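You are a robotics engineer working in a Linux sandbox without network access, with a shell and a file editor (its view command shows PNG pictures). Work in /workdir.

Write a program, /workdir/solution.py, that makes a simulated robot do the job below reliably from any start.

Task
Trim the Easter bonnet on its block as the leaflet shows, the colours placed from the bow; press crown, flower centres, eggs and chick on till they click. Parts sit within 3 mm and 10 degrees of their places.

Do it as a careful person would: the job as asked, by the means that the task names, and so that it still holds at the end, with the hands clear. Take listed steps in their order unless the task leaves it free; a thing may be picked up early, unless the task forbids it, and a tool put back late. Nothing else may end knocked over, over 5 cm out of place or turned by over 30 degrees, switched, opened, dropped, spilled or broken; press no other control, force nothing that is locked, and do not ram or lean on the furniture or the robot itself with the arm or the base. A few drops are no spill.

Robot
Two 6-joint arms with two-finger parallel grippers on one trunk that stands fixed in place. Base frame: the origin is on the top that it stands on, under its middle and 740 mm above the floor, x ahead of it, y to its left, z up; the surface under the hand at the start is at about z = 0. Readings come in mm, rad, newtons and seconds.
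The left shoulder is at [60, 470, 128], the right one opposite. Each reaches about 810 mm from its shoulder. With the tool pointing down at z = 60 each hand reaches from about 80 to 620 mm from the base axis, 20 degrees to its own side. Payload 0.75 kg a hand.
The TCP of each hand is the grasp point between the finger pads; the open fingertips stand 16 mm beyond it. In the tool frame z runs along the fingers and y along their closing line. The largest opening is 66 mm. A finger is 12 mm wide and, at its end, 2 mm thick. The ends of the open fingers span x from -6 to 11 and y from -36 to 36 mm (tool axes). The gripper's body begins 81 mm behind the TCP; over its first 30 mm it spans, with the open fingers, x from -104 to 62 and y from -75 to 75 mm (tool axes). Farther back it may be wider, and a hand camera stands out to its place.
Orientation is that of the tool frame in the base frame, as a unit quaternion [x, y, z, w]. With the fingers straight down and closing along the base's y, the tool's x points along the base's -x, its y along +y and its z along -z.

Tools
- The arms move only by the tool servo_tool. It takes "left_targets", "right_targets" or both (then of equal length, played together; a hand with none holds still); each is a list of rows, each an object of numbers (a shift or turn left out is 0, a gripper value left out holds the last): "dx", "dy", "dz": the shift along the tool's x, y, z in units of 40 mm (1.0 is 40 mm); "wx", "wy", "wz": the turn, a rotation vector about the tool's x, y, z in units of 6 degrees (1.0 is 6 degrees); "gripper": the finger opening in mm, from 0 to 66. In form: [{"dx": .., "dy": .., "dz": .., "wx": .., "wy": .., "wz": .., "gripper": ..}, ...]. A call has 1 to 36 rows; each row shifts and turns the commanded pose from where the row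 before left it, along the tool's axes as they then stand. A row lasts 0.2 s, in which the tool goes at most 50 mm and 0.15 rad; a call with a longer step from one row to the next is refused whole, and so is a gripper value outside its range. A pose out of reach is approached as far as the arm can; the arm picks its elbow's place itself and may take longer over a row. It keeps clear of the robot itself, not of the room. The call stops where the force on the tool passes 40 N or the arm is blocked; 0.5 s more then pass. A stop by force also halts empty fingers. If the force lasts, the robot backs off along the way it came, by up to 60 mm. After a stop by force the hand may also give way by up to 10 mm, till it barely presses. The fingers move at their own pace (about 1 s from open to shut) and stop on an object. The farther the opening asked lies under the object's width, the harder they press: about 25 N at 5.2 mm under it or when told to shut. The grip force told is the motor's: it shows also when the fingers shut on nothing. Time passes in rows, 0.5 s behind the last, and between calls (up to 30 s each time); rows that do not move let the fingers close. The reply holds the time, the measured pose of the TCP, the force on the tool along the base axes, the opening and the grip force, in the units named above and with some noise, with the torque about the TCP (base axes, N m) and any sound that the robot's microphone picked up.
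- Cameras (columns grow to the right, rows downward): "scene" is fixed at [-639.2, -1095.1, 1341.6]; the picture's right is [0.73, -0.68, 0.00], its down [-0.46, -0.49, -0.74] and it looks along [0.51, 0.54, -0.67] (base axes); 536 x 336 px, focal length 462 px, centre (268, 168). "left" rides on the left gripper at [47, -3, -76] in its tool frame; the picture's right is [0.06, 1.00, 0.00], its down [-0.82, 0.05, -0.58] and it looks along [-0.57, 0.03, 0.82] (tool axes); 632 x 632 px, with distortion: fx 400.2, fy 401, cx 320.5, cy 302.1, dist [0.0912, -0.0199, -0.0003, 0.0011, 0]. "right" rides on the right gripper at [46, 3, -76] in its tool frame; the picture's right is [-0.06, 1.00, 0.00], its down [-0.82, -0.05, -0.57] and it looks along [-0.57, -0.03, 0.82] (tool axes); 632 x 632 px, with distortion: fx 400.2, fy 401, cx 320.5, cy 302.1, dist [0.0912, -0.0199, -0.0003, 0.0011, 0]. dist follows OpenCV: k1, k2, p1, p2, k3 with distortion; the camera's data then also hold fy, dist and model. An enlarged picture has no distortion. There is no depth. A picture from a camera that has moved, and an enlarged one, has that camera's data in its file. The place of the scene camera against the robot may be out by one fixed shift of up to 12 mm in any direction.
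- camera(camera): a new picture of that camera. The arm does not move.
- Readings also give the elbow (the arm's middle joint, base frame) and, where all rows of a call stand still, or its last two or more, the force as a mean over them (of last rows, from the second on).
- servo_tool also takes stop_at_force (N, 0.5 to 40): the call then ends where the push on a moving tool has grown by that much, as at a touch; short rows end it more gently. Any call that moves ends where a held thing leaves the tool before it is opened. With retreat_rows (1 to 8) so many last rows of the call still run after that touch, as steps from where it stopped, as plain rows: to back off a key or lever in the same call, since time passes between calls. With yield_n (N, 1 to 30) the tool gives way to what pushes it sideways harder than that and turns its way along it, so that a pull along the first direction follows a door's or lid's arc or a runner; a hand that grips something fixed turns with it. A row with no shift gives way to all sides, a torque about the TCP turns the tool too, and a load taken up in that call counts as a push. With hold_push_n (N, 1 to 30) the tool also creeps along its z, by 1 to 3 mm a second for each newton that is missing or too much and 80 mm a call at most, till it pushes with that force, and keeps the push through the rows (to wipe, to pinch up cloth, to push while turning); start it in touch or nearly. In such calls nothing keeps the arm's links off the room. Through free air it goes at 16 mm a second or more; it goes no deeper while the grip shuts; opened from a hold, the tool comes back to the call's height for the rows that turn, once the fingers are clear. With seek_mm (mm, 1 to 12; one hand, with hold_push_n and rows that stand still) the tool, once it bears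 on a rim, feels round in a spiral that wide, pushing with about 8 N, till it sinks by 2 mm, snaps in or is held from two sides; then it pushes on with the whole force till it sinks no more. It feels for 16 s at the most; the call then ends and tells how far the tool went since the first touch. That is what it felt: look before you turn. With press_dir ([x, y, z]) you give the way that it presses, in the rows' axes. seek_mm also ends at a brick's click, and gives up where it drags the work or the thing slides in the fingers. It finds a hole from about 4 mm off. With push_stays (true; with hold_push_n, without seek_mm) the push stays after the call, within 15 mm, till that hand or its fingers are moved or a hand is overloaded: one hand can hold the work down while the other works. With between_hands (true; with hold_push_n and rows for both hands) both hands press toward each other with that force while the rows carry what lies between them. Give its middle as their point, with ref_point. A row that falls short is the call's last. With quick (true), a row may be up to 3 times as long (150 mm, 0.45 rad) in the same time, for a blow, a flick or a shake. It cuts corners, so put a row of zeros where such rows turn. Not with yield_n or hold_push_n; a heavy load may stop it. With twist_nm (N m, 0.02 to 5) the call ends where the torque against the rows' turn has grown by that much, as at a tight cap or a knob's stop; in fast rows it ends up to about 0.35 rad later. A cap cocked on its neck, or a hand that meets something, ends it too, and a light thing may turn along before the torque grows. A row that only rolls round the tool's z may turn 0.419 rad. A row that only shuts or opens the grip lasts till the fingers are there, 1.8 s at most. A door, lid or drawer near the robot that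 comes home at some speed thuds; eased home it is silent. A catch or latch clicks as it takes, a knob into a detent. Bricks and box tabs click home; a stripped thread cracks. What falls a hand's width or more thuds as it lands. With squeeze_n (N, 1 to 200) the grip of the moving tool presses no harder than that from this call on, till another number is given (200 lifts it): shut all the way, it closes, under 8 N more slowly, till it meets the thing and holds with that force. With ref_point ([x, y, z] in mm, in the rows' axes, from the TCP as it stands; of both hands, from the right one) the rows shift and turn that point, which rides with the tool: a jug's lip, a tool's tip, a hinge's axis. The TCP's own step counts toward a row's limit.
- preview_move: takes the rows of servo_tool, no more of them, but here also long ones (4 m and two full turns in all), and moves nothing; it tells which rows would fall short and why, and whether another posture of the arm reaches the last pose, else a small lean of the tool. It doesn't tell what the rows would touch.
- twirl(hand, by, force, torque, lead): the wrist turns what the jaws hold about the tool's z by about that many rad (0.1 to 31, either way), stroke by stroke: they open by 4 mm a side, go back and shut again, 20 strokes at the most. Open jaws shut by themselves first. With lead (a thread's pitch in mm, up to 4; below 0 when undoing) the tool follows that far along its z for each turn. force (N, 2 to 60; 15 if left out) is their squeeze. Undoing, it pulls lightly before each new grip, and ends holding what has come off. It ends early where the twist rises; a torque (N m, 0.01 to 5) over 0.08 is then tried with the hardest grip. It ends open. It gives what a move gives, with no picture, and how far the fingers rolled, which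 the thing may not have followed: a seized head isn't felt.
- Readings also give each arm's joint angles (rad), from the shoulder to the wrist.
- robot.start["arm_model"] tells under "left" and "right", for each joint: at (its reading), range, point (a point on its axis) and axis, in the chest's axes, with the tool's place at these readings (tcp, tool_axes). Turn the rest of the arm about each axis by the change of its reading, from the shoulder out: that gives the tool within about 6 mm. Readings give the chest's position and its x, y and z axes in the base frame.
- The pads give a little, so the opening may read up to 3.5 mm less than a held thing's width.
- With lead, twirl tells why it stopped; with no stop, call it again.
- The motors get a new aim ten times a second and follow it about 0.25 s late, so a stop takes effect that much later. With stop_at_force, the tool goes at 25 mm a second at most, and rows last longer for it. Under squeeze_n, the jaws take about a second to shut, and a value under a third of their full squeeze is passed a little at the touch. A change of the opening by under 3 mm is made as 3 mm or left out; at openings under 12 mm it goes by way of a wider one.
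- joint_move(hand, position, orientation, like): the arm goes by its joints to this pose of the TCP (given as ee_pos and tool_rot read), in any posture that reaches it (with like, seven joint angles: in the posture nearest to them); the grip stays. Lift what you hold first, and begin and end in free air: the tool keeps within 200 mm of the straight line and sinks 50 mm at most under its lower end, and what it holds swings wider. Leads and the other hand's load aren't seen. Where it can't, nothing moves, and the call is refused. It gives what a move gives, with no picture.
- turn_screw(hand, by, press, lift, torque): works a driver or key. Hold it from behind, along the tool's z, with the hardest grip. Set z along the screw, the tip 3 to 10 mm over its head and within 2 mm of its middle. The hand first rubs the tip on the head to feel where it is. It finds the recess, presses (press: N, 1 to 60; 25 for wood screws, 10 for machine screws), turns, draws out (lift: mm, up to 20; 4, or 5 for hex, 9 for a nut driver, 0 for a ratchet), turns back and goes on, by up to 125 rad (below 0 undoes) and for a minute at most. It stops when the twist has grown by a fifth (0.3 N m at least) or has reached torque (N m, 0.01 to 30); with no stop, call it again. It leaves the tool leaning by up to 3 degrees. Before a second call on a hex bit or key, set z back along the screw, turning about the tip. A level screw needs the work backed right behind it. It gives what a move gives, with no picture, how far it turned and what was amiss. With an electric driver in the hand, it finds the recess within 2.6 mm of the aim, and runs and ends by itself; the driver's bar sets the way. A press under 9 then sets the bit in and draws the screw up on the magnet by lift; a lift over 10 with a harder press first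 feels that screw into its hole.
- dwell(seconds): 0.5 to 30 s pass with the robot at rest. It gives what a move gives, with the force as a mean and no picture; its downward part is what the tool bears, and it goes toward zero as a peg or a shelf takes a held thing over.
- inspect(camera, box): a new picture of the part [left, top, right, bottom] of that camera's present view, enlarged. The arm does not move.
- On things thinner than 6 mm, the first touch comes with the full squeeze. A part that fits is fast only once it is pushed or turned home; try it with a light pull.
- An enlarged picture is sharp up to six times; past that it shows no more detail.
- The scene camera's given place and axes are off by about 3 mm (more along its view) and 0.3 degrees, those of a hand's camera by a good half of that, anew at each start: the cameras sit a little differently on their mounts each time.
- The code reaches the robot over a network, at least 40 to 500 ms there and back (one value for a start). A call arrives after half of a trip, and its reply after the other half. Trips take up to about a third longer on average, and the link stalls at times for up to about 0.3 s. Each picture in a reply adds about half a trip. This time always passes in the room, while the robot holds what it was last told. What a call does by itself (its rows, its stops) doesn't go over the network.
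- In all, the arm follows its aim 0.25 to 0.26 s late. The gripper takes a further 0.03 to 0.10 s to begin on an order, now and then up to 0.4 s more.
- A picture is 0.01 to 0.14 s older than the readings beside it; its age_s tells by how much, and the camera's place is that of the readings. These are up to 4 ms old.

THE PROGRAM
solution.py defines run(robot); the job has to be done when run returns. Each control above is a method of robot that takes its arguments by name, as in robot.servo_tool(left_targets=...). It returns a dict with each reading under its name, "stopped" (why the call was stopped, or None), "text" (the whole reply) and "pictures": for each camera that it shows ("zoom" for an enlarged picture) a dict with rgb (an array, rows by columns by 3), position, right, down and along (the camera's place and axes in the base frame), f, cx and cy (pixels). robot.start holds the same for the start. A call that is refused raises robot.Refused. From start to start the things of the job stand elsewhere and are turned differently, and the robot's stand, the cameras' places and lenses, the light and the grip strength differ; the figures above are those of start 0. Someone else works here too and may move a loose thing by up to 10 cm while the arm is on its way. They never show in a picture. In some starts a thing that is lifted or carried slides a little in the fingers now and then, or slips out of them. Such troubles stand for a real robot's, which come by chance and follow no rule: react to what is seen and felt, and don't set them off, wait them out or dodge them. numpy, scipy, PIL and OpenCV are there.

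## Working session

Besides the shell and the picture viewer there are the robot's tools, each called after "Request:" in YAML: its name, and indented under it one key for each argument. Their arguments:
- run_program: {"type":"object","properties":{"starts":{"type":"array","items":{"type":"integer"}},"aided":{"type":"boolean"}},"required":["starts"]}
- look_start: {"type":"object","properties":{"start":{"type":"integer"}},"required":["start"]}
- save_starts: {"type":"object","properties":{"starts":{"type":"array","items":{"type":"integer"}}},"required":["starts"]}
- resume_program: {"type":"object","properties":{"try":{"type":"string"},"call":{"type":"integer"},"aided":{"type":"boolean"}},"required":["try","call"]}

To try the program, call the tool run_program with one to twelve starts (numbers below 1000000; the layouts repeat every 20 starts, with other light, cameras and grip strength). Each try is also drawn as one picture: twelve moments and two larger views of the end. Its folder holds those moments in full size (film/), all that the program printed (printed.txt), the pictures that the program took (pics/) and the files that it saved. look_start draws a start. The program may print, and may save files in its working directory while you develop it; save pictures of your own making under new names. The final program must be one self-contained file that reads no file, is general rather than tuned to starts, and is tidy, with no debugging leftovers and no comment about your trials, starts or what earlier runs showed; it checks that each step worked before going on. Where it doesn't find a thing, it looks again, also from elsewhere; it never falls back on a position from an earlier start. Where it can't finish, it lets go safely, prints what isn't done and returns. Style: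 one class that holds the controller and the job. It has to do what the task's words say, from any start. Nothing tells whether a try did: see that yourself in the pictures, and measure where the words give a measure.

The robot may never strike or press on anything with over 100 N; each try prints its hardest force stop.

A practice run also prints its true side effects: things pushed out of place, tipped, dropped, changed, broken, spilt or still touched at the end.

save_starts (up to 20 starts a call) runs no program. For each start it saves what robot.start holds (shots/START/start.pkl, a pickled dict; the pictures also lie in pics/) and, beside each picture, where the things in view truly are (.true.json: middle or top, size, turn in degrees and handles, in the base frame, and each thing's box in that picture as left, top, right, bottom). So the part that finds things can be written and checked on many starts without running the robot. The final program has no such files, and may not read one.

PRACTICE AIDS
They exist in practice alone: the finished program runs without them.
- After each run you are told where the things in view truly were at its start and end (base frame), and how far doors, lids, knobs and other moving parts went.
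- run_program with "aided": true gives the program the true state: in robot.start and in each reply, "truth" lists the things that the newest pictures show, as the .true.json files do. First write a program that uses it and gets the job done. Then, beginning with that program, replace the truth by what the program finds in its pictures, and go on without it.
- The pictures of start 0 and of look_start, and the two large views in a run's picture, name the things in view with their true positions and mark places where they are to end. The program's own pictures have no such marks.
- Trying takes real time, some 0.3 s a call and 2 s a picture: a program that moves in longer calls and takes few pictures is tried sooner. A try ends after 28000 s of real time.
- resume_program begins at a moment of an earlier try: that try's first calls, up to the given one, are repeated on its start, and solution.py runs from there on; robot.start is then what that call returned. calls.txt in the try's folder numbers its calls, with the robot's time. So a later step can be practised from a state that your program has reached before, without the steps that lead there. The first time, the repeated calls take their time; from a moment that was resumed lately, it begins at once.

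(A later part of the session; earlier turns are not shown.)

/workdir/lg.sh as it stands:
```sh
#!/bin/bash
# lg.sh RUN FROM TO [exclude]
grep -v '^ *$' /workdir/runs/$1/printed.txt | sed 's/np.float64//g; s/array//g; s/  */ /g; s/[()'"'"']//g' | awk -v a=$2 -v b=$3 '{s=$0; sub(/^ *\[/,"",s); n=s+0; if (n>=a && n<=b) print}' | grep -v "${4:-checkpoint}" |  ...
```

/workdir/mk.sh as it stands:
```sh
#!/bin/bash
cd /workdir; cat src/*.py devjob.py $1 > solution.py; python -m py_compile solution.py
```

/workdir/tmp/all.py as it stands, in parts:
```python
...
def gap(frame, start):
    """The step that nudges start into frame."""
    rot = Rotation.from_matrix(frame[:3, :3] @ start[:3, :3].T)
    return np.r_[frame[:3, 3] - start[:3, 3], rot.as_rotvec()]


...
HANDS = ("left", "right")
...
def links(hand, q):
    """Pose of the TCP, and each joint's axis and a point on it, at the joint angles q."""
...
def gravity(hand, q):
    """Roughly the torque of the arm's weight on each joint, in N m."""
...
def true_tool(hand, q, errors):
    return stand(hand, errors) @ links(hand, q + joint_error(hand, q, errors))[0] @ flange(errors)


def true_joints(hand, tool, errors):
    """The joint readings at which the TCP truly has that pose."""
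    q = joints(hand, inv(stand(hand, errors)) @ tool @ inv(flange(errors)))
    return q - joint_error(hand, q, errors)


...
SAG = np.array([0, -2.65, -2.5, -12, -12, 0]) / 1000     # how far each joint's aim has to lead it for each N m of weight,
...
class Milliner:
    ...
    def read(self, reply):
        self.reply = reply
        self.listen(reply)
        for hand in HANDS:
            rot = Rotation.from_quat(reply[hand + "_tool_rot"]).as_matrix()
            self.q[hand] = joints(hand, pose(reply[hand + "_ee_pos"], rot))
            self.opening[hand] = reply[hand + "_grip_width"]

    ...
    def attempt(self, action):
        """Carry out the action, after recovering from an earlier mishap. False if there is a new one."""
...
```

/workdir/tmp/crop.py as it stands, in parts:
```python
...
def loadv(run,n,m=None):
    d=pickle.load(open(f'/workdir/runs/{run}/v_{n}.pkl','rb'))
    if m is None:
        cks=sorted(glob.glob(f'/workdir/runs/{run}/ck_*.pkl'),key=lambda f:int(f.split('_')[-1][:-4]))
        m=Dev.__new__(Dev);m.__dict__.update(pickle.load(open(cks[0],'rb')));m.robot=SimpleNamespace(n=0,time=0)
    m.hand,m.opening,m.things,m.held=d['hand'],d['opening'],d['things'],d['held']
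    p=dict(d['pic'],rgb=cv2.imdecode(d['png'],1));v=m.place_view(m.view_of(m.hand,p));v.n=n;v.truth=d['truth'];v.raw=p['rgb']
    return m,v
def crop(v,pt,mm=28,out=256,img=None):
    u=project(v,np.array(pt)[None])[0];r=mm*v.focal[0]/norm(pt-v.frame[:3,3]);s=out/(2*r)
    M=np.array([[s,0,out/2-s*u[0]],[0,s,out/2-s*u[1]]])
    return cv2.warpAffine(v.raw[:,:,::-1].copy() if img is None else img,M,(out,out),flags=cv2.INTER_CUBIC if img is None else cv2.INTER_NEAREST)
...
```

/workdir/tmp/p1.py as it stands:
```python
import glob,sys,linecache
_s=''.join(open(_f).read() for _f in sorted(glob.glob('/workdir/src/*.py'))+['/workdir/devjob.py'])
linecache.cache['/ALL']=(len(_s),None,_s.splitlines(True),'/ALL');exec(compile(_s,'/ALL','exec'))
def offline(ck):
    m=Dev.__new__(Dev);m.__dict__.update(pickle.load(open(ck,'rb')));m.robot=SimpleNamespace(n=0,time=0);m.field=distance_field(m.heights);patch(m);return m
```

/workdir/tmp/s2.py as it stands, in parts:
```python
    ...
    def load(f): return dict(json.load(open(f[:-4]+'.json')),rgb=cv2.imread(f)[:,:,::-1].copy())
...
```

Request:
run_program:
  starts: [0,6]
  aided: true

```text
start 0: the program crashed; ended at 80 s after 43 calls; force stops 0; side effects: none; picture: runs/059_start0/film.png
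truly, at the start (base frame, mm): wooden hat block middle [253.0, -26.0, 34.0], turned -89.0 degrees; bonnet brim middle [215.0, 233.0, 13.0], turned -125.0 degrees; lilac hatband middle [407.0, 190.0, 7.0], turned 14.0 degrees; yarn nest middle [429.0, 322.0, 7.0], turned -105.0 degrees; felt leaf ring middle [224.0, -180.0, 6.0], turned 130.0 degrees; large pink flower middle [371.0, -324.0, 9.0], turned 22.0 degrees; small purple flower middle [451.0, -403.0, 9.0], turned 106.0 degrees; felt leaf ring middle [225.0, -437.0, 6.0], turned -174.0 degrees; large lilac flower middle [290.0, -322.0, 9.0], turned -64.0 degrees; small white flower middle [-4.0, -188.0, 9.0], turned 127.0 degrees; felt leaf ring middle [204.0, -331.0, 6.0], turned -59.0 degrees; large purple flower middle [373.0, -243.0, 9.0], turned 76.0 degrees; small pink flower middle [1.0, -298.0, 9.0], turned 127.0 degrees; bonnet crown middle [428.0, 85.0, 26.0], turned -80.0 degrees; felt chick middle [378.0, 415.0, 12.0], turned -18.0 degrees; blue felt egg middle [219.0, -118.0, 12.0], turned 70.0 degrees
truly, at the end (base frame, mm): wooden hat block middle [253.0, -26.0, 34.0], turned -89.0 degrees; bonnet brim middle [215.0, 233.0, 13.0], turned -125.0 degrees; lilac hatband middle [407.0, 190.0, 7.0], turned 14.0 degrees; yarn nest middle [429.0, 322.0, 7.0], turned -105.0 degrees; felt leaf ring middle [224.0, -180.0, 6.0], turned 130.0 degrees; large pink flower middle [371.0, -324.0, 9.0], turned 22.0 degrees; small purple flower middle [451.0, -403.0, 9.0], turned 106.0 degrees; felt leaf ring middle [225.0, -437.0, 6.0], turned -174.0 degrees; large lilac flower middle [290.0, -322.0, 9.0], turned -64.0 degrees; small white flower middle [-4.0, -188.0, 9.0], turned 127.0 degrees; large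 purple flower middle [373.0, -243.0, 9.0], turned 76.0 degrees; small pink flower middle [1.0, -298.0, 9.0], turned 127.0 degrees; felt chick middle [378.0, 415.0, 12.0], turned -18.0 degrees; blue felt egg middle [219.0, -118.0, 12.0], turned 70.0 degrees; flower centre middle [356.0, -182.0, 8.0], turned -20.0 degrees; orange felt egg middle [426.0, -47.0, 22.0], turned -5.0 degrees
.  -21.5  -9.6  -0.1   0.1   0. ] [-1.8, 1.7, -0.9]
goal-q [-0.6 -3.8  4.   2.1 -0.4 -2.4]
left 560 travel z 134.2 aim-q [ -0.7 -26.7  -6.3   2.5  -2.   -2.4] model [  0.  -23.  -10.   -0.   -1.8   0. ] [0.6, 0.6, -1.6]
left 560 down z 118.2 aim-q [  0.  -22.7  -0.9   1.1  -5.1  -2.6] model [  0.  -23.  -10.   -0.   -1.8   0. ] [2.7, -3.9, 1.1]
left 560 relax z 118.3 aim-q [ -0.6 -20.6 -14.4   1.8   5.7  -1.3] model [  0.  -22.9 -10.   -0.   -1.9   0. ] [2.3, -4.6, 0.5]
left 560 relax2 z 118.3 aim-q [  0.1 -22.6 -10.5  -0.5  -1.2   0.2] model [  0.  -22.9 -10.   -0.   -1.9   0. ] [0.4, -2.8, -0.4]
left 560 up z 139.9 aim-q [  0.4 -26.7 -13.2  -1.9  -4.4   1.6] model [  0.  -23.  -10.   -0.   -1.8   0. ] [-3.7, 4.7, -3.2]
left 560 relax z 140.2 aim-q [ -0.2 -20.8 -13.4   0.    4.4  -0.4] model [  0.  -23.  -10.   -0.   -1.8   0. ] [3.9, -7.0, 1.7]
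goal-q [  1.5 -19.9  53.8  -3.5 -32.3   3.6]
left 610 travel z 139.3 aim-q [  1.7 -48.1  48.4  -3.9 -36.6   4. ] model [  0.  -26.   -9.6   0.   -1.8   0. ] [-2.6, 6.3, -2.9]
left 610 down z 109.1 aim-q [  0.9 -38.6  -4.3  -1.2  -1.3   2.2] model [  0.  -25.8  -9.9   0.   -1.7   0. ] [7.3, -14.4, 0.9]
left 610 relax z 111.5 aim-q [  0.2 -27.9   2.3  -1.7 -12.6   0.4] model [  0.  -25.9  -9.9   0.   -1.7   0. ] [-4.7, 8.4, -3.3]
left 610 relax2 z 114.2 aim-q [ -1.1 -24.1  -4.4   1.3  -5.9  -1.1] model [  0.  -25.8  -9.9   0.   -1.7   0. ] [-5.2, 9.5, -3.6]
left 610 up z 141.0 aim-q [ 0. nan nan nan nan nan] model [  0.  -26.1  -9.6   0.   -1.7   0. ] [-2.5, 4.8, 0.3]
Traceback (most recent call last):
  File "solution.py", line 2098, in run
    m.sink(20);rec('down');m.relax();rec('relax');m.relax();rec('relax2');m.sink(-25);rec('up');m.relax();rec('relax')
                                                                                                ~~~~~~~^^
  File "solution.py", line 1228, in relax
    self.glide(self.tool())
    ~~~~~~~~~~^^^^^^^^^^^^^
  File "solution.py", line 1204, in glide
    return self.follow(self.solve(between(self.tool(), tool)), pace, opening, **options)
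           ~~~~~~~~~~~^^^^^^^^^^^^^^^^^^^^^^^^^^^^^^^^^^^^^^^^^^^^^^^^^^^^^^^^^^^^^^^^^^
  File "solution.py", line 1190, in follow
    raise RuntimeError("the way is out of reach")
RuntimeError: the way is out of reach

start 6: the program crashed; ended at 95 s after 50 calls; force stops 0; side effects: none; picture: runs/059_start6/film.png
truly, at the start (base frame, mm): wooden hat block middle [349.0, 139.0, 34.0], turned -91.0 degrees; bonnet brim middle [287.0, 353.0, 13.0], turned -82.0 degrees; lilac hatband middle [465.0, 303.0, 7.0], turned -100.0 degrees; yarn nest middle [463.0, 429.0, 7.0], turned -148.0 degrees; felt leaf ring middle [107.0, -204.0, 6.0], turned 101.0 degrees; large pink flower middle [275.0, -89.0, 9.0], turned -86.0 degrees; small purple flower middle [352.0, -124.0, 9.0], turned -12.0 degrees; felt leaf ring middle [184.0, -49.0, 6.0], turned 91.0 degrees; large lilac flower middle [197.0, -145.0, 9.0], turned -41.0 degrees; small white flower middle [425.0, 17.0, 9.0], turned -60.0 degrees; felt leaf ring middle [214.0, 72.0, 6.0], turned -89.0 degrees; large purple flower middle [340.0, -8.0, 9.0], turned -47.0 degrees; small pink flower middle [423.0, -81.0, 9.0], turned 56.0 degrees; bonnet crown middle [487.0, 210.0, 26.0], turned -91.0 degrees; felt chick middle [358.0, 551.0, 12.0], turned -15.0 degrees; flower centre middle [482.0, -3.0, 18.0], turned 111.0 degrees
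truly, at the end (base frame, mm): wooden hat block middle [349.0, 139.0, 34.0], turned -91.0 degrees; bonnet brim middle [287.0, 353.0, 13.0], turned -82.0 degrees; lilac hatband middle [465.0, 303.0, 7.0], turned -100.0 degrees; yarn nest middle [463.0, 429.0, 7.0], turned -148.0 degrees; felt leaf ring middle [107.0, -204.0, 6.0], turned 101.0 degrees; large pink flower middle [275.0, -89.0, 9.0], turned -86.0 degrees; small purple flower middle [352.0, -124.0, 9.0], turned -12.0 degrees; felt leaf ring middle [184.0, -49.0, 6.0], turned 91.0 degrees; large lilac flower middle [197.0, -145.0, 9.0], turned -41.0 degrees; small white flower middle [425.0, 17.0, 9.0], turned -60.0 degrees; felt leaf ring middle [214.0, 72.0, 6.0], turned -89.0 degrees; large purple flower middle [340.0, -8.0, 9.0], turned -47.0 degrees; small pink flower middle [423.0, -81.0, 9.0], turned 56.0 degrees; bonnet crown middle [487.0, 210.0, 26.0], turned -91.0 degrees; felt chick middle [358.0, 551.0, 12.0], turned -15.0 degrees; flower centre middle [482.0, -3.0, 18.0], turned 111.0 degrees
t 560 travel z 134.6 aim-q [  1.1 -29.5   0.4  -1.6  -7.5   1.1] model [  0.  -23.  -10.    0.   -1.7   0. ] [1.1, -2.7, 0.8]
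left 560 down z 115.7 aim-q [  2.2 -27.6   0.2  -3.9  -5.8   2.9] model [  0.  -23.  -10.    0.   -1.8   0. ] [4.8, -6.5, 1.8]
left 560 relax z 115.6 aim-q [  0.2 -21.4 -12.4  -0.1  -6.    0.7] model [  0.  -23.  -10.    0.   -1.7   0. ] [-3.3, 6.1, -2.1]
left 560 relax2 z 115.7 aim-q [ -0.2 -23.4  -9.    0.3  -2.2  -3.5] model [  0.  -23.  -10.    0.   -1.7   0. ] [0.1, -0.1, -1.1]
left 560 up z 134.9 aim-q [ -0.3 -24.6 -25.1   0.8   6.   -2.6] model [  0.  -23.  -10.    0.   -1.7   0. ] [-0.8, 3.3, -2.6]
left 560 relax z 133.7 aim-q [  0.1 -22.8 -14.5  -3.1   3.4  -0.6] model [  0.  -23.  -10.    0.   -1.7   0. ] [4.7, -8.0, 1.9]
goal-q [  2.9  13.  -25.5  -1.2  10.6   0.9]
left 610 travel z 134.9 aim-q [  2.8 -12.4 -36.4  -0.9   9.5   0.5] model [  0.  -25.9  -9.7   0.   -1.7   0. ] [-3.2, 5.3, -3.2]
left 610 down z 108.4 aim-q [  2.1 -37.7  -8.3   0.6   0.5  -0.1] model [  0.  -25.9  -9.9  -0.   -1.7   0. ] [7.1, -14.7, 1.5]
left 610 relax z 104.7 aim-q [ -0.2 -23.3 -26.3   2.5   4.2   0.8] model [  0.  -25.8  -9.9  -0.   -1.6   0. ] [-2.9, 4.4, -3.1]
left 610 relax2 z 104.0 aim-q [  0.3 -21.5 -20.8   1.2   7.5  -1.2] model [  0.  -25.8  -9.9  -0.   -1.6   0. ] [0.6, -2.2, -0.9]
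left 610 up z 135.3 aim-q [ -0.2 -21.6  -0.3   1.5  -5.5  -0.7] model [  0.  -26.   -9.7  -0.   -1.7   0. ] [-1.3, 1.3, 0.3]
left 610 relax z 142.3 aim-q [  0.1 -38.3  37.7  -2.9 -28.9  -0. ] model [  0.  -26.   -9.6  -0.   -1.8   0. ] [-3.0, 5.7, -1.0]
[104 95s l] MISHAP the way is out of reach None [346.92 -60.23 139.56] @ follow:1190 < travel:1303 < <lambda>:2093 < attempt:2008
Traceback (most recent call last):
  File "solution.py", line 2090, in run
    m.use(hand)
    ~~~~~^^^^^^
  File "solution.py", line 1321, in use
    self.travel(lookout(self.hand, *HOME))
    ~~~~~~~~~~~^^^^^^^^^^^^^^^^^^^^^^^^^^^
  File "solution.py", line 1303, in travel
    self.follow(self.route(goal, opening or 0), 20 if self.held else 26, opening)
    ~~~~~~~~~~~^^^^^^^^^^^^^^^^^^^^^^^^^^^^^^^^^^^^^^^^^^^^^^^^^^^^^^^^^^^^^^^^^^
  File "solution.py", line 1190, in follow
    raise RuntimeError("the way is out of reach")
RuntimeError: the way is out of reach
```

```bash
cd /workdir; for s in 0 6; do grep -v "^ *$" runs/059_start$s/printed.txt | sed 's/  */ /g' | grep -v "relax2\|up z" | head -32 | cut -c1-140; echo; done
```

```text
[56 3s l] MISHAP the place is out of reach None [365.76 422.07 296.46] @ travel:1300 < <lambda>:2093 < attempt:2008
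goal-q [ 5.7 -0.6 1.2 -0.8 -5. 3.3]
left 185 travel z 135.1 aim-q [ 6.2 -2.6 -8.5 -1.2 -6.6 3.6] model [ 0. -2. -9.8 0. -1.7 0. ] [-0.1, 0.1, -0.7]
left 185 down z 118.4 aim-q [ 0.4 -1.6 1.1 1.6 -8.8 -3.3] model [ 0. -2.1 -9.6 -0. -1.8 0. ] [0.6, 0.2, 1.9]
left 185 relax z 118.1 aim-q [ 0.6 -1.3 -11. -3. -1.2 1.9] model [ 0. -2.1 -9.6 0. -1.8 0. ] [-2.2, 0.6, -0.3]
left 185 relax z 139.0 aim-q [ 3. -1.1 -10. -3.6 1.1 4.1] model [ 0. -2. -9.8 0. -1.7 0. ] [0.6, 1.2, 0.0]
goal-q [ 2.9 -1.6 -2.6 0.4 2.3 0.2]
left 220 travel z 133.9 aim-q [ 2.9 -7.9 -11.5 0.3 1.8 -0.2] model [ 0. -6.1 -9.2 -0. 0. 0. ] [0.4, -0.4, -1.3]
left 220 down z 117.8 aim-q [ 1.6 -0.4 -3.8 -0.1 0.7 -1.3] model [ 0. -6.2 -9. 0. -0.1 0. ] [0.2, -0.3, 3.1]
left 220 relax z 117.5 aim-q [-1.2 -7.7 -8.7 4.5 -0.4 -5.2] model [ 0. -6.2 -9. -0. -0.1 0. ] [0.6, -1.5, 0.1]
left 220 relax z 138.6 aim-q [-0.1 -5. -9.1 -0.4 1.1 -0.2] model [ 0. -6. -9.2 -0. -0. 0. ] [3.1, -1.8, 0.8]
goal-q [ 0.7 -5.6 3.5 3.2 -3.4 1. ]
left 300 travel z 134.3 aim-q [ 0.5 -16. -5.7 3.2 -3.5 0.5] model [ 0. -10.7 -9.1 -0. 0. 0. ] [-0.2, -0.4, -1.0]
left 300 down z 119.4 aim-q [-0. -4.2 -0.2 0.2 -5. 0.9] model [ 0. -10.7 -8.9 -0. -0.1 0. ] [1.1, 0.3, 2.4]
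left 300 relax z 119.1 aim-q [ -0. -11.1 -9.7 0.3 1.4 -0.1] model [ 0. -10.7 -8.9 -0. -0.1 0. ] [-0.1, 0.7, 0.4]
left 300 relax z 139.4 aim-q [-0.1 -9.8 -8.7 -0.3 -1.1 0.1] model [ 0. -10.6 -9.2 -0. 0. 0. ] [0.8, -0.1, 0.4]
goal-q [ 3.6 0.1 -0.2 -1.9 -0.6 1.8]
left 400 travel z 135.0 aim-q [ 3.7 -15.8 -9.7 -2. -0.6 1.6] model [ 0. -16.1 -9.3 0. 0. 0. ] [-2.1, 0.8, -0.4]
left 400 down z 120.9 aim-q [ 2.6 -5.2 -4. -1.2 -1.6 0.4] model [ 0. -16.1 -9.2 0. -0.1 0. ] [-0.2, -0.8, 2.5]
left 400 relax z 120.7 aim-q [ 0.1 -17.2 -8.5 -0. -0.1 0.5] model [ 0. -16.1 -9.2 0. -0.1 0. ] [1.4, -0.9, -0.8]
left 400 relax z 139.1 aim-q [ 0.3 -15.6 -8.9 -0.3 -0.8 0.8] model [ 0. -16.1 -9.3 -0. 0. 0. ] [-0.3, 0.2, 0.3]
goal-q [-0.2 0.4 -1.7 3.6 -1.3 0.8]
left 500 travel z 134.7 aim-q [ -0.1 -20.9 -11.8 3.1 -1. 1. ] model [ 0. -21.5 -9.6 -0. 0. 0. ] [-0.2, 0.1, 0.4]
left 500 down z 121.8 aim-q [ 0.2 -12.5 -2.1 3.8 -3. 1. ] model [ 0. -21.5 -9.6 -0. -0.1 0. ] [1.2, -2.5, 3.0]
left 500 relax z 121.7 aim-q [ 0.5 -21.5 -9.8 -0.2 -3.8 0.8] model [ 0. -21.5 -9.6 -0. -0.1 0. ] [-1.8, 2.0, -0.9]
left 500 relax z 139.4 aim-q [ 0.1 -21.8 -9.1 0.9 -2.1 0.4] model [ 0. -21.5 -9.6 -0.1 0.1 0. ] [-1.8, 1.7, -0.9]
goal-q [-0.6 -3.8 4. 2.1 -0.4 -2.4]
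left 560 travel z 134.2 aim-q [ -0.7 -26.7 -6.3 2.5 -2. -2.4] model [ 0. -23. -10. -0. -1.8 0. ] [0.6, 0.6, -1.6]
left 560 down z 118.2 aim-q [ 0. -22.7 -0.9 1.1 -5.1 -2.6] model [ 0. -23. -10. -0. -1.8 0. ] [2.7, -3.9, 1.1]
left 560 relax z 118.3 aim-q [ -0.6 -20.6 -14.4 1.8 5.7 -1.3] model [ 0. -22.9 -10. -0. -1.9 0. ] [2.3, -4.6, 0.5]
left 560 relax z 140.2 aim-q [ -0.2 -20.8 -13.4 0. 4.4 -0.4] model [ 0. -23. -10. -0. -1.8 0. ] [3.9, -7.0, 1.7]
goal-q [ 1.5 -19.9 53.8 -3.5 -32.3 3.6]

goal-q [ -8.3 2.1 -1.6 4.5 -1.5 -11.6]
left 165 travel z 134.9 aim-q [ -8. -0.5 -10.9 4.1 -1.6 -11.3] model [ 0. -2.8 -9.4 -0. 0. 0. ] [-1.9, -0.5, -0.5]
left 165 down z 117.9 aim-q [-5.5 -3.4 1.1 2.6 -4.9 -8.5] model [ 0. -3. -9.2 -0. -0. 0. ] [0.2, 1.0, 3.1]
left 165 relax z 117.0 aim-q [ -1.5 -5.9 -10.8 1. 2.6 -2.1] model [ 0. -3. -9.2 -0. -0. 0. ] [-0.2, 1.2, -1.2]
left 165 relax z 138.1 aim-q [-0.5 -2.6 -9.1 1.6 1.3 -1.1] model [ 0. -2.9 -9.4 -0. 0.1 0. ] [0.6, -0.9, 1.4]
goal-q [-4.1 -4.5 0.1 4.6 2.5 -0.2]
left 185 travel z 134.3 aim-q [-4.1 -6.7 -9.6 4.8 0.8 0.1] model [ 0. -2. -9.8 -0. -1.7 0. ] [0.3, -1.2, -0.1]
left 185 down z 118.2 aim-q [-0.5 -3.7 1.4 -0. -7.5 -2.9] model [ 0. -2.1 -9.6 0. -1.8 0. ] [0.9, 0.6, 2.1]
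left 185 relax z 117.3 aim-q [ 2.3 -5. -10.6 -2.6 -2.5 3. ] model [ 0. -2.2 -9.6 0. -1.8 0. ] [1.7, 0.8, -1.3]
left 185 relax z 139.2 aim-q [ 2.1 -2.3 -9.1 -2.4 -2. 3.3] model [ 0. -2.1 -9.8 0.1 -1.7 0. ] [-0.4, 1.2, -0.1]
goal-q [-2.3 0.8 -4.5 2.4 2. -6. ]
left 220 travel z 133.9 aim-q [ -2.1 -5. -13.8 2.2 2.5 -5.6] model [ 0. -6. -9.2 -0. 0. 0. ] [-1.7, -0.6, -0.6]
left 220 down z 118.9 aim-q [ 0.1 0.3 -0.5 2.2 -4.1 -3.2] model [ 0. -6.2 -9. -0. -0.1 0. ] [-0.3, -1.8, 2.9]
left 220 relax z 119.0 aim-q [-0.6 -6.9 -8. 0.7 -4.3 -1.7] model [ 0. -6.2 -9. -0. -0.1 0. ] [3.3, -0.1, -0.7]
left 220 relax z 140.2 aim-q [ 0.7 -2.7 -10.2 -1.3 3.9 -1.7] model [ 0. -6. -9.2 -0. -0. 0. ] [3.2, -1.6, 1.6]
goal-q [-2.3 -1.6 0.3 0.4 -0.7 -1.1]
left 300 travel z 134.6 aim-q [ -2.2 -12.4 -8.7 0.2 -0.6 -0.7] model [ 0. -10.6 -9.1 -0. 0. 0. ] [1.0, 0.8, -0.1]
left 300 down z 119.7 aim-q [-2.3 -4.3 0.7 0.1 -6. -0.8] model [ 0. -10.7 -9. -0. -0.1 0. ] [0.8, 0.0, 1.8]
left 300 relax z 119.7 aim-q [ 0.2 -10.1 -9.5 -0. 0.1 -0.3] model [ 0. -10.7 -9. -0. -0.1 0. ] [0.8, -0.3, -1.1]
left 300 relax z 138.5 aim-q [ 0.4 -11.5 -7.7 -0.5 -0.8 0. ] model [ 0. -10.6 -9.1 0. 0. 0. ] [-0.2, 0.5, 0.1]
goal-q [ 2.7 -0.3 -4.4 -0.5 0.3 3.1]
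left 400 travel z 133.6 aim-q [ 3. -16.4 -13.9 -0.9 0.7 3.6] model [ 0. -16.1 -9.3 0. 0. 0. ] [-1.7, 2.1, -1.1]
left 400 down z 120.4 aim-q [ 3. -12.9 4.8 -0.8 -4.4 3.6] model [ 0. -16.2 -9.2 0. -0.1 0. ] [0.4, -1.0, 3.5]
left 400 relax z 120.4 aim-q [ -0.9 -15.7 -9.8 1.7 2.6 -1.1] model [ 0. -16.2 -9.2 -0. -0.1 0. ] [-0.2, -0.7, -0.6]
left 400 relax z 139.8 aim-q [ -0. -15.6 -9.8 0.1 -0.5 0.4] model [ 0. -16.2 -9.4 -0. 0. 0. ] [1.5, -1.2, -0.8]
goal-q [ 1.2 -2.3 1.4 -0.9 -1.9 0.8]
left 500 travel z 134.3 aim-q [ 1.3 -23.5 -8.6 -0.9 -1.5 1.4] model [ 0. -21.5 -9.6 0. 0. 0. ] [-4.1, 5.8, -1.6]
left 500 down z 121.1 aim-q [ 1. -18.7 6.2 -1.2 -7.6 1.1] model [ 0. -21.6 -9.6 0. -0.1 0. ] [1.2, -2.8, 2.5]
left 500 relax z 119.9 aim-q [ 0.7 -20. -16.2 -0.9 -2.2 0.8] model [ 0. -21.5 -9.6 0. -0. 0. ] [-1.7, 3.2, -3.0]
left 500 relax z 139.3 aim-q [ 0.3 -20.3 -8.1 0.3 -2.3 0.2] model [ 0. -21.5 -9.6 0. 0.1 0. ] [-2.2, 2.0, -1.9]
goal-q [ 1.1 -6.6 10.4 -2. -5.9 1.6]
left 560 travel z 134.6 aim-q [ 1.1 -29.5 0.4 -1.6 -7.5 1.1] model [ 0. -23. -10. 0. -1.7 0. ] [1.1, -2.7, 0.8]
```

```bash
cd /workdir; cat > tmp/g2.py <<'E'
import pickle
exec(open('/workdir/tmp/crop.py').read())
for run,n in (('058_start0',322),('058_start6',489),('058_start16',411)):
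    import os
    while not os.path.exists(f'/workdir/runs/{run}/v_{n}.pkl'): n-=1
    m,v=loadv(run,n);h=v.hand
    q2=true_joints(h,true_tool(h,v.q,m.errors[h]),m.errors[h])
    print(run,n,v.q.round(2),((q2-v.q)*1000).round(1),gap(links(h,q2)[0],links(h,v.q)[0])[:3].round(1),m.errors[h][:9].round(4),gravity(h,v.q).round(1))
E
python tmp/g2.py; W=170 ./lg.sh 058_start0 300 332 'checkpoint'
```

```text
058_start0 320 [ 0.44 -0.44  2.53 -0.27  1.17  2.04] [ 0.   0.  -0.  -0.1  0.1  0. ] [ 0. -0.  0.] [-0.01  0.   -0.01  0.06 -0.04 -0.06 -0.    0.   -0.  ] [ 0.   1.7  3.3  0.1 -0.1  0. ]
058_start6 489 [-1.05  0.94  0.8   0.17  1.    2.65] [ 0.   0.   0.  -0.1 -0.1  0. ] [-0. -0. -0.] [ 0.   -0.01  0.    0.03  0.03 -0.03  0.    0.   -0.  ] [ 0.  10.   4.1 -0.1  0.3  0. ]
058_start16 411 [-0.94  0.91  0.8  -0.1   1.21  0.48] [ 0. -0.  0. -0. -0.  0.] [ 0. -0. -0.] [-0.    0.01 -0.    0.01  0.02  0.01 -0.    0.   -0.  ] [0.  9.8 4.  0.1 0.2 0. ]
[303 623s r] bonnet 0.96 70.0 [-0.35 0.01 0.21 -0.01 0.24 -0.21] 40.34
[303 623s r] seat leaf 0.96 0.98
[303 623s r] in_place leaf [ 0.17 0. 0.05 0.02 -0.42 -0.2 ]
[303 623s r] DONE leaf, green, 200
[303 623s r] in_place leaf [ -5.67 -472.99 -43.66 -0.61 -0.39 7.32]
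[303 623s r] move leaf, green, 320 leaf, green 3.46 right True 0.39 0.17 [ 236. -434.4 6.15] 0.61
[306 633s r] refit leaf 0.93 0.99 [ 1.49 -1.27 0.46 0.36 0.35 -0.06] 0.99 0
[308 637s r] settled 0 [-0.15 0.2 -0.87]
[309 637s r] refit leaf 0.89 1.0 [ 0.27 -0.19 -0.04 0.13 0.07 0. ] 0.99 0
[312 641s r] not down 4.84
[318 657s r] inspect leaf, green 0.71 0.99 0.71 [ 236.62 -434.31 4.99] 2 -1.55
[318 657s r] in_place leaf [ -5.09 -473.03 -44.83 -1.75 0.05 7.25]
[318 657s r] move leaf, green, 320 leaf, green 3.54 right True 12.0 0.17 [ 236.62 -434.31 4.99] 1.58
[320 661s r] refit leaf 0.88 1.0 [ 0.43 0.34 0.93 0.86 -0.06 -0.07] 1.0 1
[324 670s r] settled 2 [ 0.04 0.6 -0.25]
[325 670s r] refit leaf 0.8 1.0 [0.37 0.47 0.27 0.36 0.05 0.06] 0.99 0
[328 673s r] refit leaf 0.8 0.99 [ 0.19 -0.08 -0.1 0.02 0.01 0.01] 0.99 0
[329 679s r] gripped leaf 0.28 0.0 0.1 [-0.71 -1.26 7.98]
```

```bash
cd /workdir; grep -h "TEXT" runs/058_start*/printed.txt | sed 's/^ *\[[0-9]*\] TEXT//; s/[0-9.]\+/N/g' | cut -c1-230 | sort | uniq -c | sort -rn | head -30; grep TEXT runs/058_start0/printed.txt | head -8 | cut -c1-300;  grep TEXT runs/058_start6/printed.txt | head -8 | cut -c1-300
```

```text
     99  ["right hand out of reach, approached as far as the arm can: row N (row N: the arm would meet the robot's body; short by N mm and N rad)"] []
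     56  ["left hand out of reach, approached as far as the arm can: row N (row N: the arm would meet the robot's body; short by N mm and N rad)"] []
     50  ['heard: snap'] ['heard']
     25  ['right hand out of reach, approached as far as the arm can: row N (row N: joint N at its end (N is at the shoulder); short by N mm and N rad)'] []
     19  ['stopped in row N (left hand): the force on the tool passed its limit at N N (the readings are from after the stop); the commanded pose is now the measured one'] ['stops so far']
      8  ['stopped in row N (left hand): the held thing left the tool; the commanded pose is now the measured one'] []
      5  ['heard: snap'] ['heard', 'stops so far']
      4  ['stopped in row N (right hand): the held thing left the tool; the commanded pose is now the measured one'] []
      4  ['stopped in row N (left hand): the held thing left the tool; the commanded pose is now the measured one'] ['stops so far']
      4  ['left hand out of reach, approached as far as the arm can: row N (row N: joint N at its end (N is at the shoulder); short by N mm and N rad)'] []
      2  ['left hand out of reach, approached as far as the arm can: row N (row N: joint N at its end (N is at the shoulder); short by N mm and N rad)'] ['stops so far']
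      2  ['heard: thud', 'stopped in row N (left hand): the held thing left the tool; the commanded pose is now the measured one'] ['heard', 'stops so far']
      2  ["left hand out of reach, approached as far as the arm can: row N (row N: the arm would meet the robot's body; short by N mm and N rad)"] ['stops so far']
      1  ['heard: thud'] ['heard']
      1  ['heard: pop'] ['heard']
  [163] TEXT ['heard: snap'] ['heard']
  [245] TEXT ['stopped in row 6 (right hand): the held thing left the tool; the commanded pose is now the measured one'] []
  [408] TEXT ["right hand out of reach, approached as far as the arm can: row 3 (row 3: the arm would meet the robot's body; short by 5.0 mm and 0.0 rad)"] []
  [410] TEXT ["right hand out of reach, approached as far as the arm can: row 1 (row 1: the arm would meet the robot's body; short by 18.0 mm and 0.0 rad)"] []
  [415] TEXT ["right hand out of reach, approached as far as the arm can: row 1 (row 1: the arm would meet the robot's body; short by 17.0 mm and 0.0 rad)"] []
  [420] TEXT ['right hand out of reach, approached as far as the arm can: row 1 (row 1: joint 5 at its end (1 is at the shoulder); short by 9.0 mm and 0.0 rad)'] []
  [428] TEXT ["right hand out of reach, approached as far as the arm can: row 2 (row 2: the arm would meet the robot's body; short by 7.0 mm and 0.0 rad)"] []
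  [430] TEXT ["right hand out of reach, approached as far as the arm can: row 1 (row 1: the arm would meet the robot's body; short by 15.0 mm and 0.0 rad)"] []
  [123] TEXT ['heard: snap'] ['heard']
```

```bash
cd /workdir; cat > tmp/g3.py <<'E'
import pickle,glob
exec(open('/workdir/tmp/p1.py').read())
for s in (0,6,16,2):
    run=f'/workdir/runs/058_start{s}'
    for f in sorted(glob.glob(run+'/ck_*.pkl'),key=lambda f:int(f.split('_')[-1][:-4]))[:14]:
        c=pickle.load(open(f,'rb'));o=''
        for h in HANDS:
            q=c['q'][h];g=gap(c['command'][h],links(h,q+SAG*gravity(h,q))[0])
            o+=f" {h[0]}{'*' if h==c['hand'] else ' '} {g[:3].round(1)} {(g[3:]*1000).round(0)}"
        print(s,f.split('_')[-1][:-4],o)
E
python tmp/g3.py | sed 's/  */ /g'
```

```text
0 54 l [ 0.8 -0.4 -0.6] [ 2. 1. -4.] r* [ 0.6 0.7 -0.5] [0. 4. 4.]
0 122 l* [-0.1 -0.1 0.3] [ 3. 3. -2.] r [ 1.2 0.8 -0.2] [-0. 4. 4.]
0 166 l* [-0.7 0.5 0.4] [ 4. 5. -4.] r [ 1.3 0.7 -0.2] [-0. 4. 4.]
0 199 l* [-1.1 -0.6 0.1] [1. 5. 2.] r [ 1.3 0.7 -0.2] [-0. 4. 4.]
0 232 l [ 1.2 -0.7 -0.3] [ 0. 4. -3.] r* [-0. 0.6 1. ] [3. 0. 4.]
0 303 l [ 1.4 -0.5 -0.4] [ 0. 4. -3.] r* [-0.4 -0.2 1.1] [ 1. 2. -6.]
6 54 l [-0.5 0. -1. ] [4. 2. 2.] r* [-1. -0.4 1.8] [-0. 2. -2.]
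6 90 l* [-0.7 0.2 -0.7] [ 2. 4. -1.] r [-0.3 -0.1 0.4] [-1. 8. -2.]
6 126 l* [ 0.8 -1.5 0.9] [-1. 3. -2.] r [-0.1 -0.4 0.4] [-1. 8. 0.]
6 158 l* [-1.3 0.4 0.7] [ 3. 5. -1.] r [-0.1 -0.4 0.4] [-1. 8. 0.]
6 193 l* [ 0.6 -0.8 0.3] [-0. -0. 5.] r [-0.1 -0.5 0.4] [-1. 8. 0.]
6 222 l* [-0.5 0.5 -1. ] [5. 2. 2.] r [-0.1 -0.4 0.4] [-1. 8. 0.]
6 277 l* [ 0.3 -0.2 1.4] [3. 1. 5.] r [0. 0. 0.7] [-5. 4. -0.]
6 315 l* [-0.8 0.2 -0.3] [-0. 3. 0.] r [0. 0.1 0.7] [-5. 4. -2.]
6 365 l* [-1.6 -0.1 -0. ] [-3. 4. 4.] r [0. 0.1 0.6] [-5. 4. -2.]
6 402 l* [ 0.3 -0.1 0.6] [2. 1. 5.] r [0. 0.1 0.6] [-5. 4. -2.]
6 439 l [-2. -0.9 -0.5] [-2. 2. 6.] r* [-0.2 -0.8 -3.5] [-11. 4. -2.]
6 472 l* [-1.2 0.2 0.7] [4. 4. 5.] r [-0.6 0.7 1.2] [-1. 8. -1.]
16 54 l [ 0.7 -1. -0.6] [ 2. -0. -4.] r* [0.7 1.4 1. ] [-2. 2. -2.]
16 82 l* [ 0.7 -0.6 0.4] [ 1. -0. -2.] r [-0. 0.4 -1. ] [ 1. 4. -2.]
16 113 l* [-0.1 -1.1 0.2] [-5. -0. -2.] r [-0.1 0.4 -1. ] [ 1. 4. -2.]
16 148 l* [ 1.2 -1.3 -0.9] [-0. 0. -2.] r [-0.1 0.4 -1. ] [ 1. 4. -2.]
16 200 l* [-0.8 -0.3 -0.4] [-2. -1. -6.] r [-0.1 0.4 -1. ] [ 1. 4. -2.]
16 231 l* [-1.7 -0.5 0.7] [ 0. 6. -5.] r [-0.1 0.4 -1. ] [ 1. 4. -2.]
16 281 l* [-1.2 -1.6 0.8] [-1. 3. 1.] r [-0.1 0.4 -1. ] [ 1. 4. -2.]
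16 313 l* [-1.4 1.3 0.7] [-0. -0. -1.] r [-0.1 0.4 -1. ] [ 1. 4. -2.]
16 347 l* [0.6 0.2 0.7] [ 3. -2. -1.] r [-0.1 0.4 -1. ] [ 1. 4. -2.]
16 384 l* [-0.7 -1.2 0.6] [-4. -1. -3.] r [-0.1 0.4 -1. ] [ 1. 4. -2.]
16 478 l* [ 0.3 -1.1 0.9] [-3. -2. -1.] r [-0.1 0.4 -1. ] [ 1. 4. -2.]
16 509 l* [-1. -1. 1.5] [ 0. -4. -7.] r [-0.1 0.4 -1. ] [ 1. 4. -2.]
16 542 l* [-0.8 0.3 -0. ] [-3. -2. -5.] r [-0.1 0.4 -1. ] [ 1. 4. -2.]
16 629 l* [ 1. -1. -0.] [ 2. -1. 2.] r [-0.1 0.4 -1. ] [ 1. 4. -2.]
2 54 l [ 0.6 -0.2 -1.2] [0. 6. 2.] r* [ 1.2 0.1 -0.2] [-0. 4. 3.]
2 84 l* [-0.6 0.8 -0. ] [ 2. -2. -2.] r [ 0.4 -0. -0.8] [-2. 6. 3.]
2 137 l* [-0.7 -0.1 0.2] [ 3. 7. -1.] r [ 0.4 0.1 -0.8] [-2. 6. 1.]
2 172 l* [ 0.3 -0.5 -0. ] [ 1. -2. -2.] r [ 0.4 0.1 -0.8] [-2. 6. 1.]
2 210 l* [-0.1 0.2 1.5] [-3. -3. -2.] r [ 0.4 0.1 -0.8] [-2. 6. 1.]
2 246 l* [-0.2 -0.2 1.1] [-2. -2. -3.] r [ 0.4 0.1 -0.8] [-2. 6. 1.]
2 305 l* [-1.3 -1.1 0. ] [-4. -2. 2.] r [ 0.1 -0.3 -0.6] [ 2. 0. -2.]
2 337 l [-0.1 -0.2 -2.1] [-4. -2. 2.] r* [-0.3 0. -2. ] [-1. 4. -3.]
2 399 l* [-1.3 1.4 0.3] [1. 2. 2.] r [-0.1 0.4 -1.5] [3. 4. 2.]
2 430 l* [ 0. -1.8 0.2] [-7. -2. -1.] r [-0.2 0.4 -1.5] [3. 4. 2.]
2 469 l [-1.5 1.1 -0. ] [ 0. -0. -0.] r* [-0.3 -0.2 -0.5] [ 5. -1. -3.]
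2 519 l* [-1.3 1.3 1.1] [ 0. -1. 1.] r [-1.2 -0. -0.5] [6. 1. 4.]
2 576 l* [-1.5 -0.7 1.2] [-2. 2. -2.] r [ 0.4 0.2 -1.2] [ 2. 2. -0.]
2 644 l [-0.2 0.4 -1.3] [-2. 2. 4.] r* [-1.2 -0.8 -3.6] [-7. 7. -6.]
```

```bash
cd /workdir; cat > exp/h2.py <<'E'
class Loud(Dev):
    def play(s,*a,**k):
        r=super().play(*a,**k);h=s.hand;q=s.q[h]
        print('   ',s.robot.n,traceback.extract_stack()[-3].name,traceback.extract_stack()[-4].name,'pos',np.round(s.reply[h+'_ee_pos'],1),'aim-neutral',gap(s.command[h],links(h,q+SAG*gravity(h,q))[0])[:3].round(1),s.reply[h+'_force'],s.opening[h],'q',np.round(s.reply[h+'_joint angles'],3) if h+'_joint angles' in s.reply else '')
        return r
def run(robot):
    t0=robot.start['time_s']
    m=Loud(robot,'/workdir/runs/058_start0/ck_303.pkl' if t0<700 else '/workdir/runs/058_start6/ck_472.pkl');m.robot.cap=t0+(60 if t0<700 else 45)
    try:
        for _ in range(5): m.attempt(m.advance)
    except Cap: pass
    print(' '*3100)
E
./mk.sh exp/h2.py
```

```text
(no output)
```

Request:
resume_program:
  try: "058_start0"
  call: 303
  aided: true

```text
start 0: the program ran to its end; ended at 683 s after 29 calls; force stops 0; side effects: none; picture: runs/060_start0/film.png
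truly, at the start (base frame, mm): wooden hat block middle [253.0, -26.0, 34.0], turned -89.0 degrees; bonnet brim middle [215.0, 233.0, 13.0], turned -125.0 degrees; lilac hatband middle [407.0, 190.0, 7.0], turned 14.0 degrees; yarn nest middle [429.0, 322.0, 7.0], turned -105.0 degrees; felt leaf ring middle [224.0, -180.0, 6.0], turned 130.0 degrees; large pink flower middle [371.0, -324.0, 9.0], turned 22.0 degrees; small purple flower middle [451.0, -403.0, 9.0], turned 106.0 degrees; felt leaf ring middle [225.0, -437.0, 6.0], turned -174.0 degrees; large lilac flower middle [290.0, -322.0, 9.0], turned -64.0 degrees; small white flower middle [-4.0, -188.0, 9.0], turned 127.0 degrees; felt leaf ring middle [204.0, -331.0, 6.0], turned -59.0 degrees; large purple flower middle [373.0, -243.0, 9.0], turned 76.0 degrees; small pink flower middle [1.0, -298.0, 9.0], turned 127.0 degrees; bonnet crown middle [428.0, 85.0, 26.0], turned -80.0 degrees; felt chick middle [378.0, 415.0, 12.0], turned -18.0 degrees; blue felt egg middle [219.0, -118.0, 12.0], turned 70.0 degrees
truly, at the end (base frame, mm): wooden hat block middle [253.0, -27.0, 34.0], turned -89.0 degrees; bonnet brim middle [254.0, -27.0, 53.0], turned -121.0 degrees; lilac hatband middle [254.0, -27.0, 50.0], turned 9.0 degrees; yarn nest middle [429.0, 322.0, 7.0], turned -105.0 degrees; felt leaf ring middle [210.0, -77.0, 49.0], turned 119.0 degrees; small purple flower middle [451.0, -403.0, 9.0], turned 106.0 degrees; felt leaf ring middle [231.0, -435.0, 6.0], turned -174.0 degrees; small white flower middle [-4.0, -188.0, 9.0], turned 127.0 degrees; felt leaf ring middle [318.0, -40.0, 49.0], turned 179.0 degrees; small pink flower middle [1.0, -298.0, 9.0], turned 127.0 degrees; bonnet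 crown middle [254.0, -27.0, 69.0], turned -83.0 degrees; felt chick middle [378.0, 415.0, 12.0], turned -18.0 degrees; orange felt egg middle [426.0, -47.0, 22.0], turned -5.0 degrees; long divider middle [318.0, -484.0, 19.0], turned 0.0 degrees; short divider middle [318.0, -520.0, 19.0], turned 0.0 degrees; divider holder middle [318.0, -520.0, 8.0], turned -90.0 degrees
```

```bash
cd /workdir; grep -v "^ *$" runs/060_start0/printed.txt | sed 's/  */ /g' | cut -c1-190
```

```text
[303 0s r] in_place leaf [ -5.67 -472.99 -43.66 -0.61 -0.39 7.32]
[303 0s r] move (('leaf', 'green'), 320) ('leaf', 'green') 3.46 right True 0.39 0.17 [ 236. -434.4 6.15] 0.61
 305 travel pick pos [ 226. -439.1 73.7] aim-neutral [ 0.4 0.3 -0.6] [1.0, 1.3, 0.9] 66.0 q [ 0.25 -0.48 0. 2.57 -0.07 1.09 -1.38]
[306 633s r] refit leaf 0.94 0.99 [ 1.42 -1.1 0.15 0.45 0.42 -0.09] 0.99 0
 307 glide settle pos [ 226.9 -439.5 48.2] aim-neutral [0.6 0.3 0.4] [1.0, -0.6, -1.6] 66.0 q [ 0.24 -0.4 0. 2.62 -0.07 0.97 -1.39]
 308 settle pick pos [ 227.9 -438.9 38.6] aim-neutral [-2.9 -0.9 -3. ] [0.9, -1.8, 2.2] 66.0 q [ 0.24 -0.38 0. 2.63 -0.07 0.92 -1.38]
 309 settle pick pos [ 226.7 -439.1 37.7] aim-neutral [-2.2 -0.7 -3. ] [0.6, 0.2, 0.8] 66.0 q [ 0.25 -0.38 0. 2.64 -0.07 0.91 -1.38]
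[309 640s r] settled 1 [ 0.53 0.26 -0.27]
[310 640s r] refit leaf 0.9 0.99 [ 0.56 0.05 0.11 0.08 -0.05 0.03] 1.0 0
 311 sink lower pos [ 226.7 -439.2 28.6] aim-neutral [-2.3 -0.6 -8.2] [1.0, -0.4, 3.6] 65.9 q [ 0.25 -0.35 0. 2.66 -0.07 0.86 -1.38]
 312 sink lower pos [ 226.6 -439.2 28.5] aim-neutral [ -2.2 -0.6 -11.1] [1.6, 0.0, 4.5] 65.8 q [ 0.25 -0.35 0. 2.66 -0.07 0.86 -1.38]
 313 glide relax pos [ 224.2 -439.9 34.8] aim-neutral [ 2.4 0.7 -6.3] [2.5, -0.2, -6.3] 65.5 q [ 0.25 -0.37 0. 2.65 -0.07 0.9 -1.38]
[313 644s r] not down 5.27
 314 rise fetch pos [ 224.2 -441.2 77.9] aim-neutral [ 0.7 0.2 -8. ] [0.4, 0.1, 1.0] 66.0 q [ 0.25 -0.49 0. 2.56 -0.07 1.11 -1.38]
 315 travel look_at pos [ 226.4 -463.6 108.1] aim-neutral [ 1.5 -0.4 -7.9] [0.7, 0.5, -0.6] 66.0 q [ 0.11 -0.54 0. 2.48 -0.06 1.25 -1.35]
 318 travel look_at pos [ 241.3 -422.2 108.6] aim-neutral [ 1.5 -0.2 -8.1] [-0.2, 0.5, -1.5] 66.0 q [ 0.29 -0.26 0. 2.29 -0.03 1.42 1.44]
[319 659s r] inspect ('leaf', 'green') 0.73 0.99 0.72 [ 236.68 -434.7 4.93] 1 -1.36
[319 659s r] in_place leaf [ -5.03 -473.33 -44.89 -1. -0.04 7.23]
[319 659s r] move (('leaf', 'green'), 320) ('leaf', 'green') 3.63 right True 12.0 0.17 [ 236.68 -434.7 4.93] 0.84
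 320 travel pick pos [ 231.2 -444.8 84.3] aim-neutral [ 0. -0.5 -9.3] [2.5, 0.5, 1.3] 66.0 q [ 0.44 -0.44 0. 2.53 -0.27 1.17 2.04]
[321 663s r] refit leaf 0.92 0.99 [ 0.38 0.69 1.06 0.3 -0.05 -0.04] 1.0 1
 322 glide settle pos [ 231.6 -444.6 60.1] aim-neutral [-0.1 0.4 -8.9] [2.2, -0.5, 0.4] 66.0 q [ 0.44 -0.38 0. 2.58 -0.29 1.06 2.07]
 323 settle pick pos [ 231.8 -443.5 49.8] aim-neutral [ -2.6 -1.8 -11.6] [1.4, 0.1, 2.9] 66.0 q [ 0.44 -0.36 0. 2.61 -0.3 1.01 2.09]
 324 settle pick pos [ 231.4 -444. 42.3] aim-neutral [ -2.5 -1.9 -11.6] [1.4, 1.2, 3.6] 66.0 q [ 0.44 -0.34 0. 2.62 -0.3 0.97 2.1 ]
[324 669s r] settled 1 [-0.06 0.02 -2.12]
[325 669s r] refit leaf 0.82 0.99 [ 0.39 0.37 0.24 0.17 0.01 -0.01] 0.99 0
 326 sink lower pos [ 232.3 -443.2 26.9] aim-neutral [ -3.4 -2.7 -12.3] [3.0, 0.8, 4.0] 65.6 q [ 0.44 -0.29 0. 2.65 -0.33 0.89 2.13]
 327 sink lower pos [ 232.5 -443.4 25.4] aim-neutral [ -3.6 -2.6 -11.7] [2.2, 0.4, 4.6] 65.7 q [ 0.44 -0.28 0. 2.65 -0.33 0.89 2.13]
 328 glide relax pos [ 231.3 -444.9 32.2] aim-neutral [ 1.3 1.5 -6.9] [2.7, -0.7, -6.6] 65.5 q [ 0.44 -0.3 0. 2.64 -0.32 0.92 2.13]
[329 674s r] refit leaf 0.78 0.99 [ 0.31 0.05 -0.16 0.03 0.02 0.09] 0.99 0
 330 grip pick pos [ 230.8 -443.8 33.7] aim-neutral [ 1.8 0.4 -8.4] [-0.1, -1.1, -0.4] 0.0 q [ 0.45 -0.31 0. 2.64 -0.32 0.93 2.13]
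[330 679s r] gripped leaf -0.55 0.0 0.0 [-1.15 -0.29 7.61]
 331 pick fetch pos [ 231. -444.2 33.8] aim-neutral [ 1.6 0.8 -8.5] [0.3, -1.2, -0.7] 65.7 q [ 0.45 -0.31 0. 2.64 -0.32 0.93 2.12]
 332 rise fetch pos [ 230.1 -446. 76.8] aim-neutral [ 1.2 1.1 -7.8] [0.1, -0.3, -1.6] 66.0 q [ 0.45 -0.44 0. 2.56 -0.29 1.14 2.07]
```

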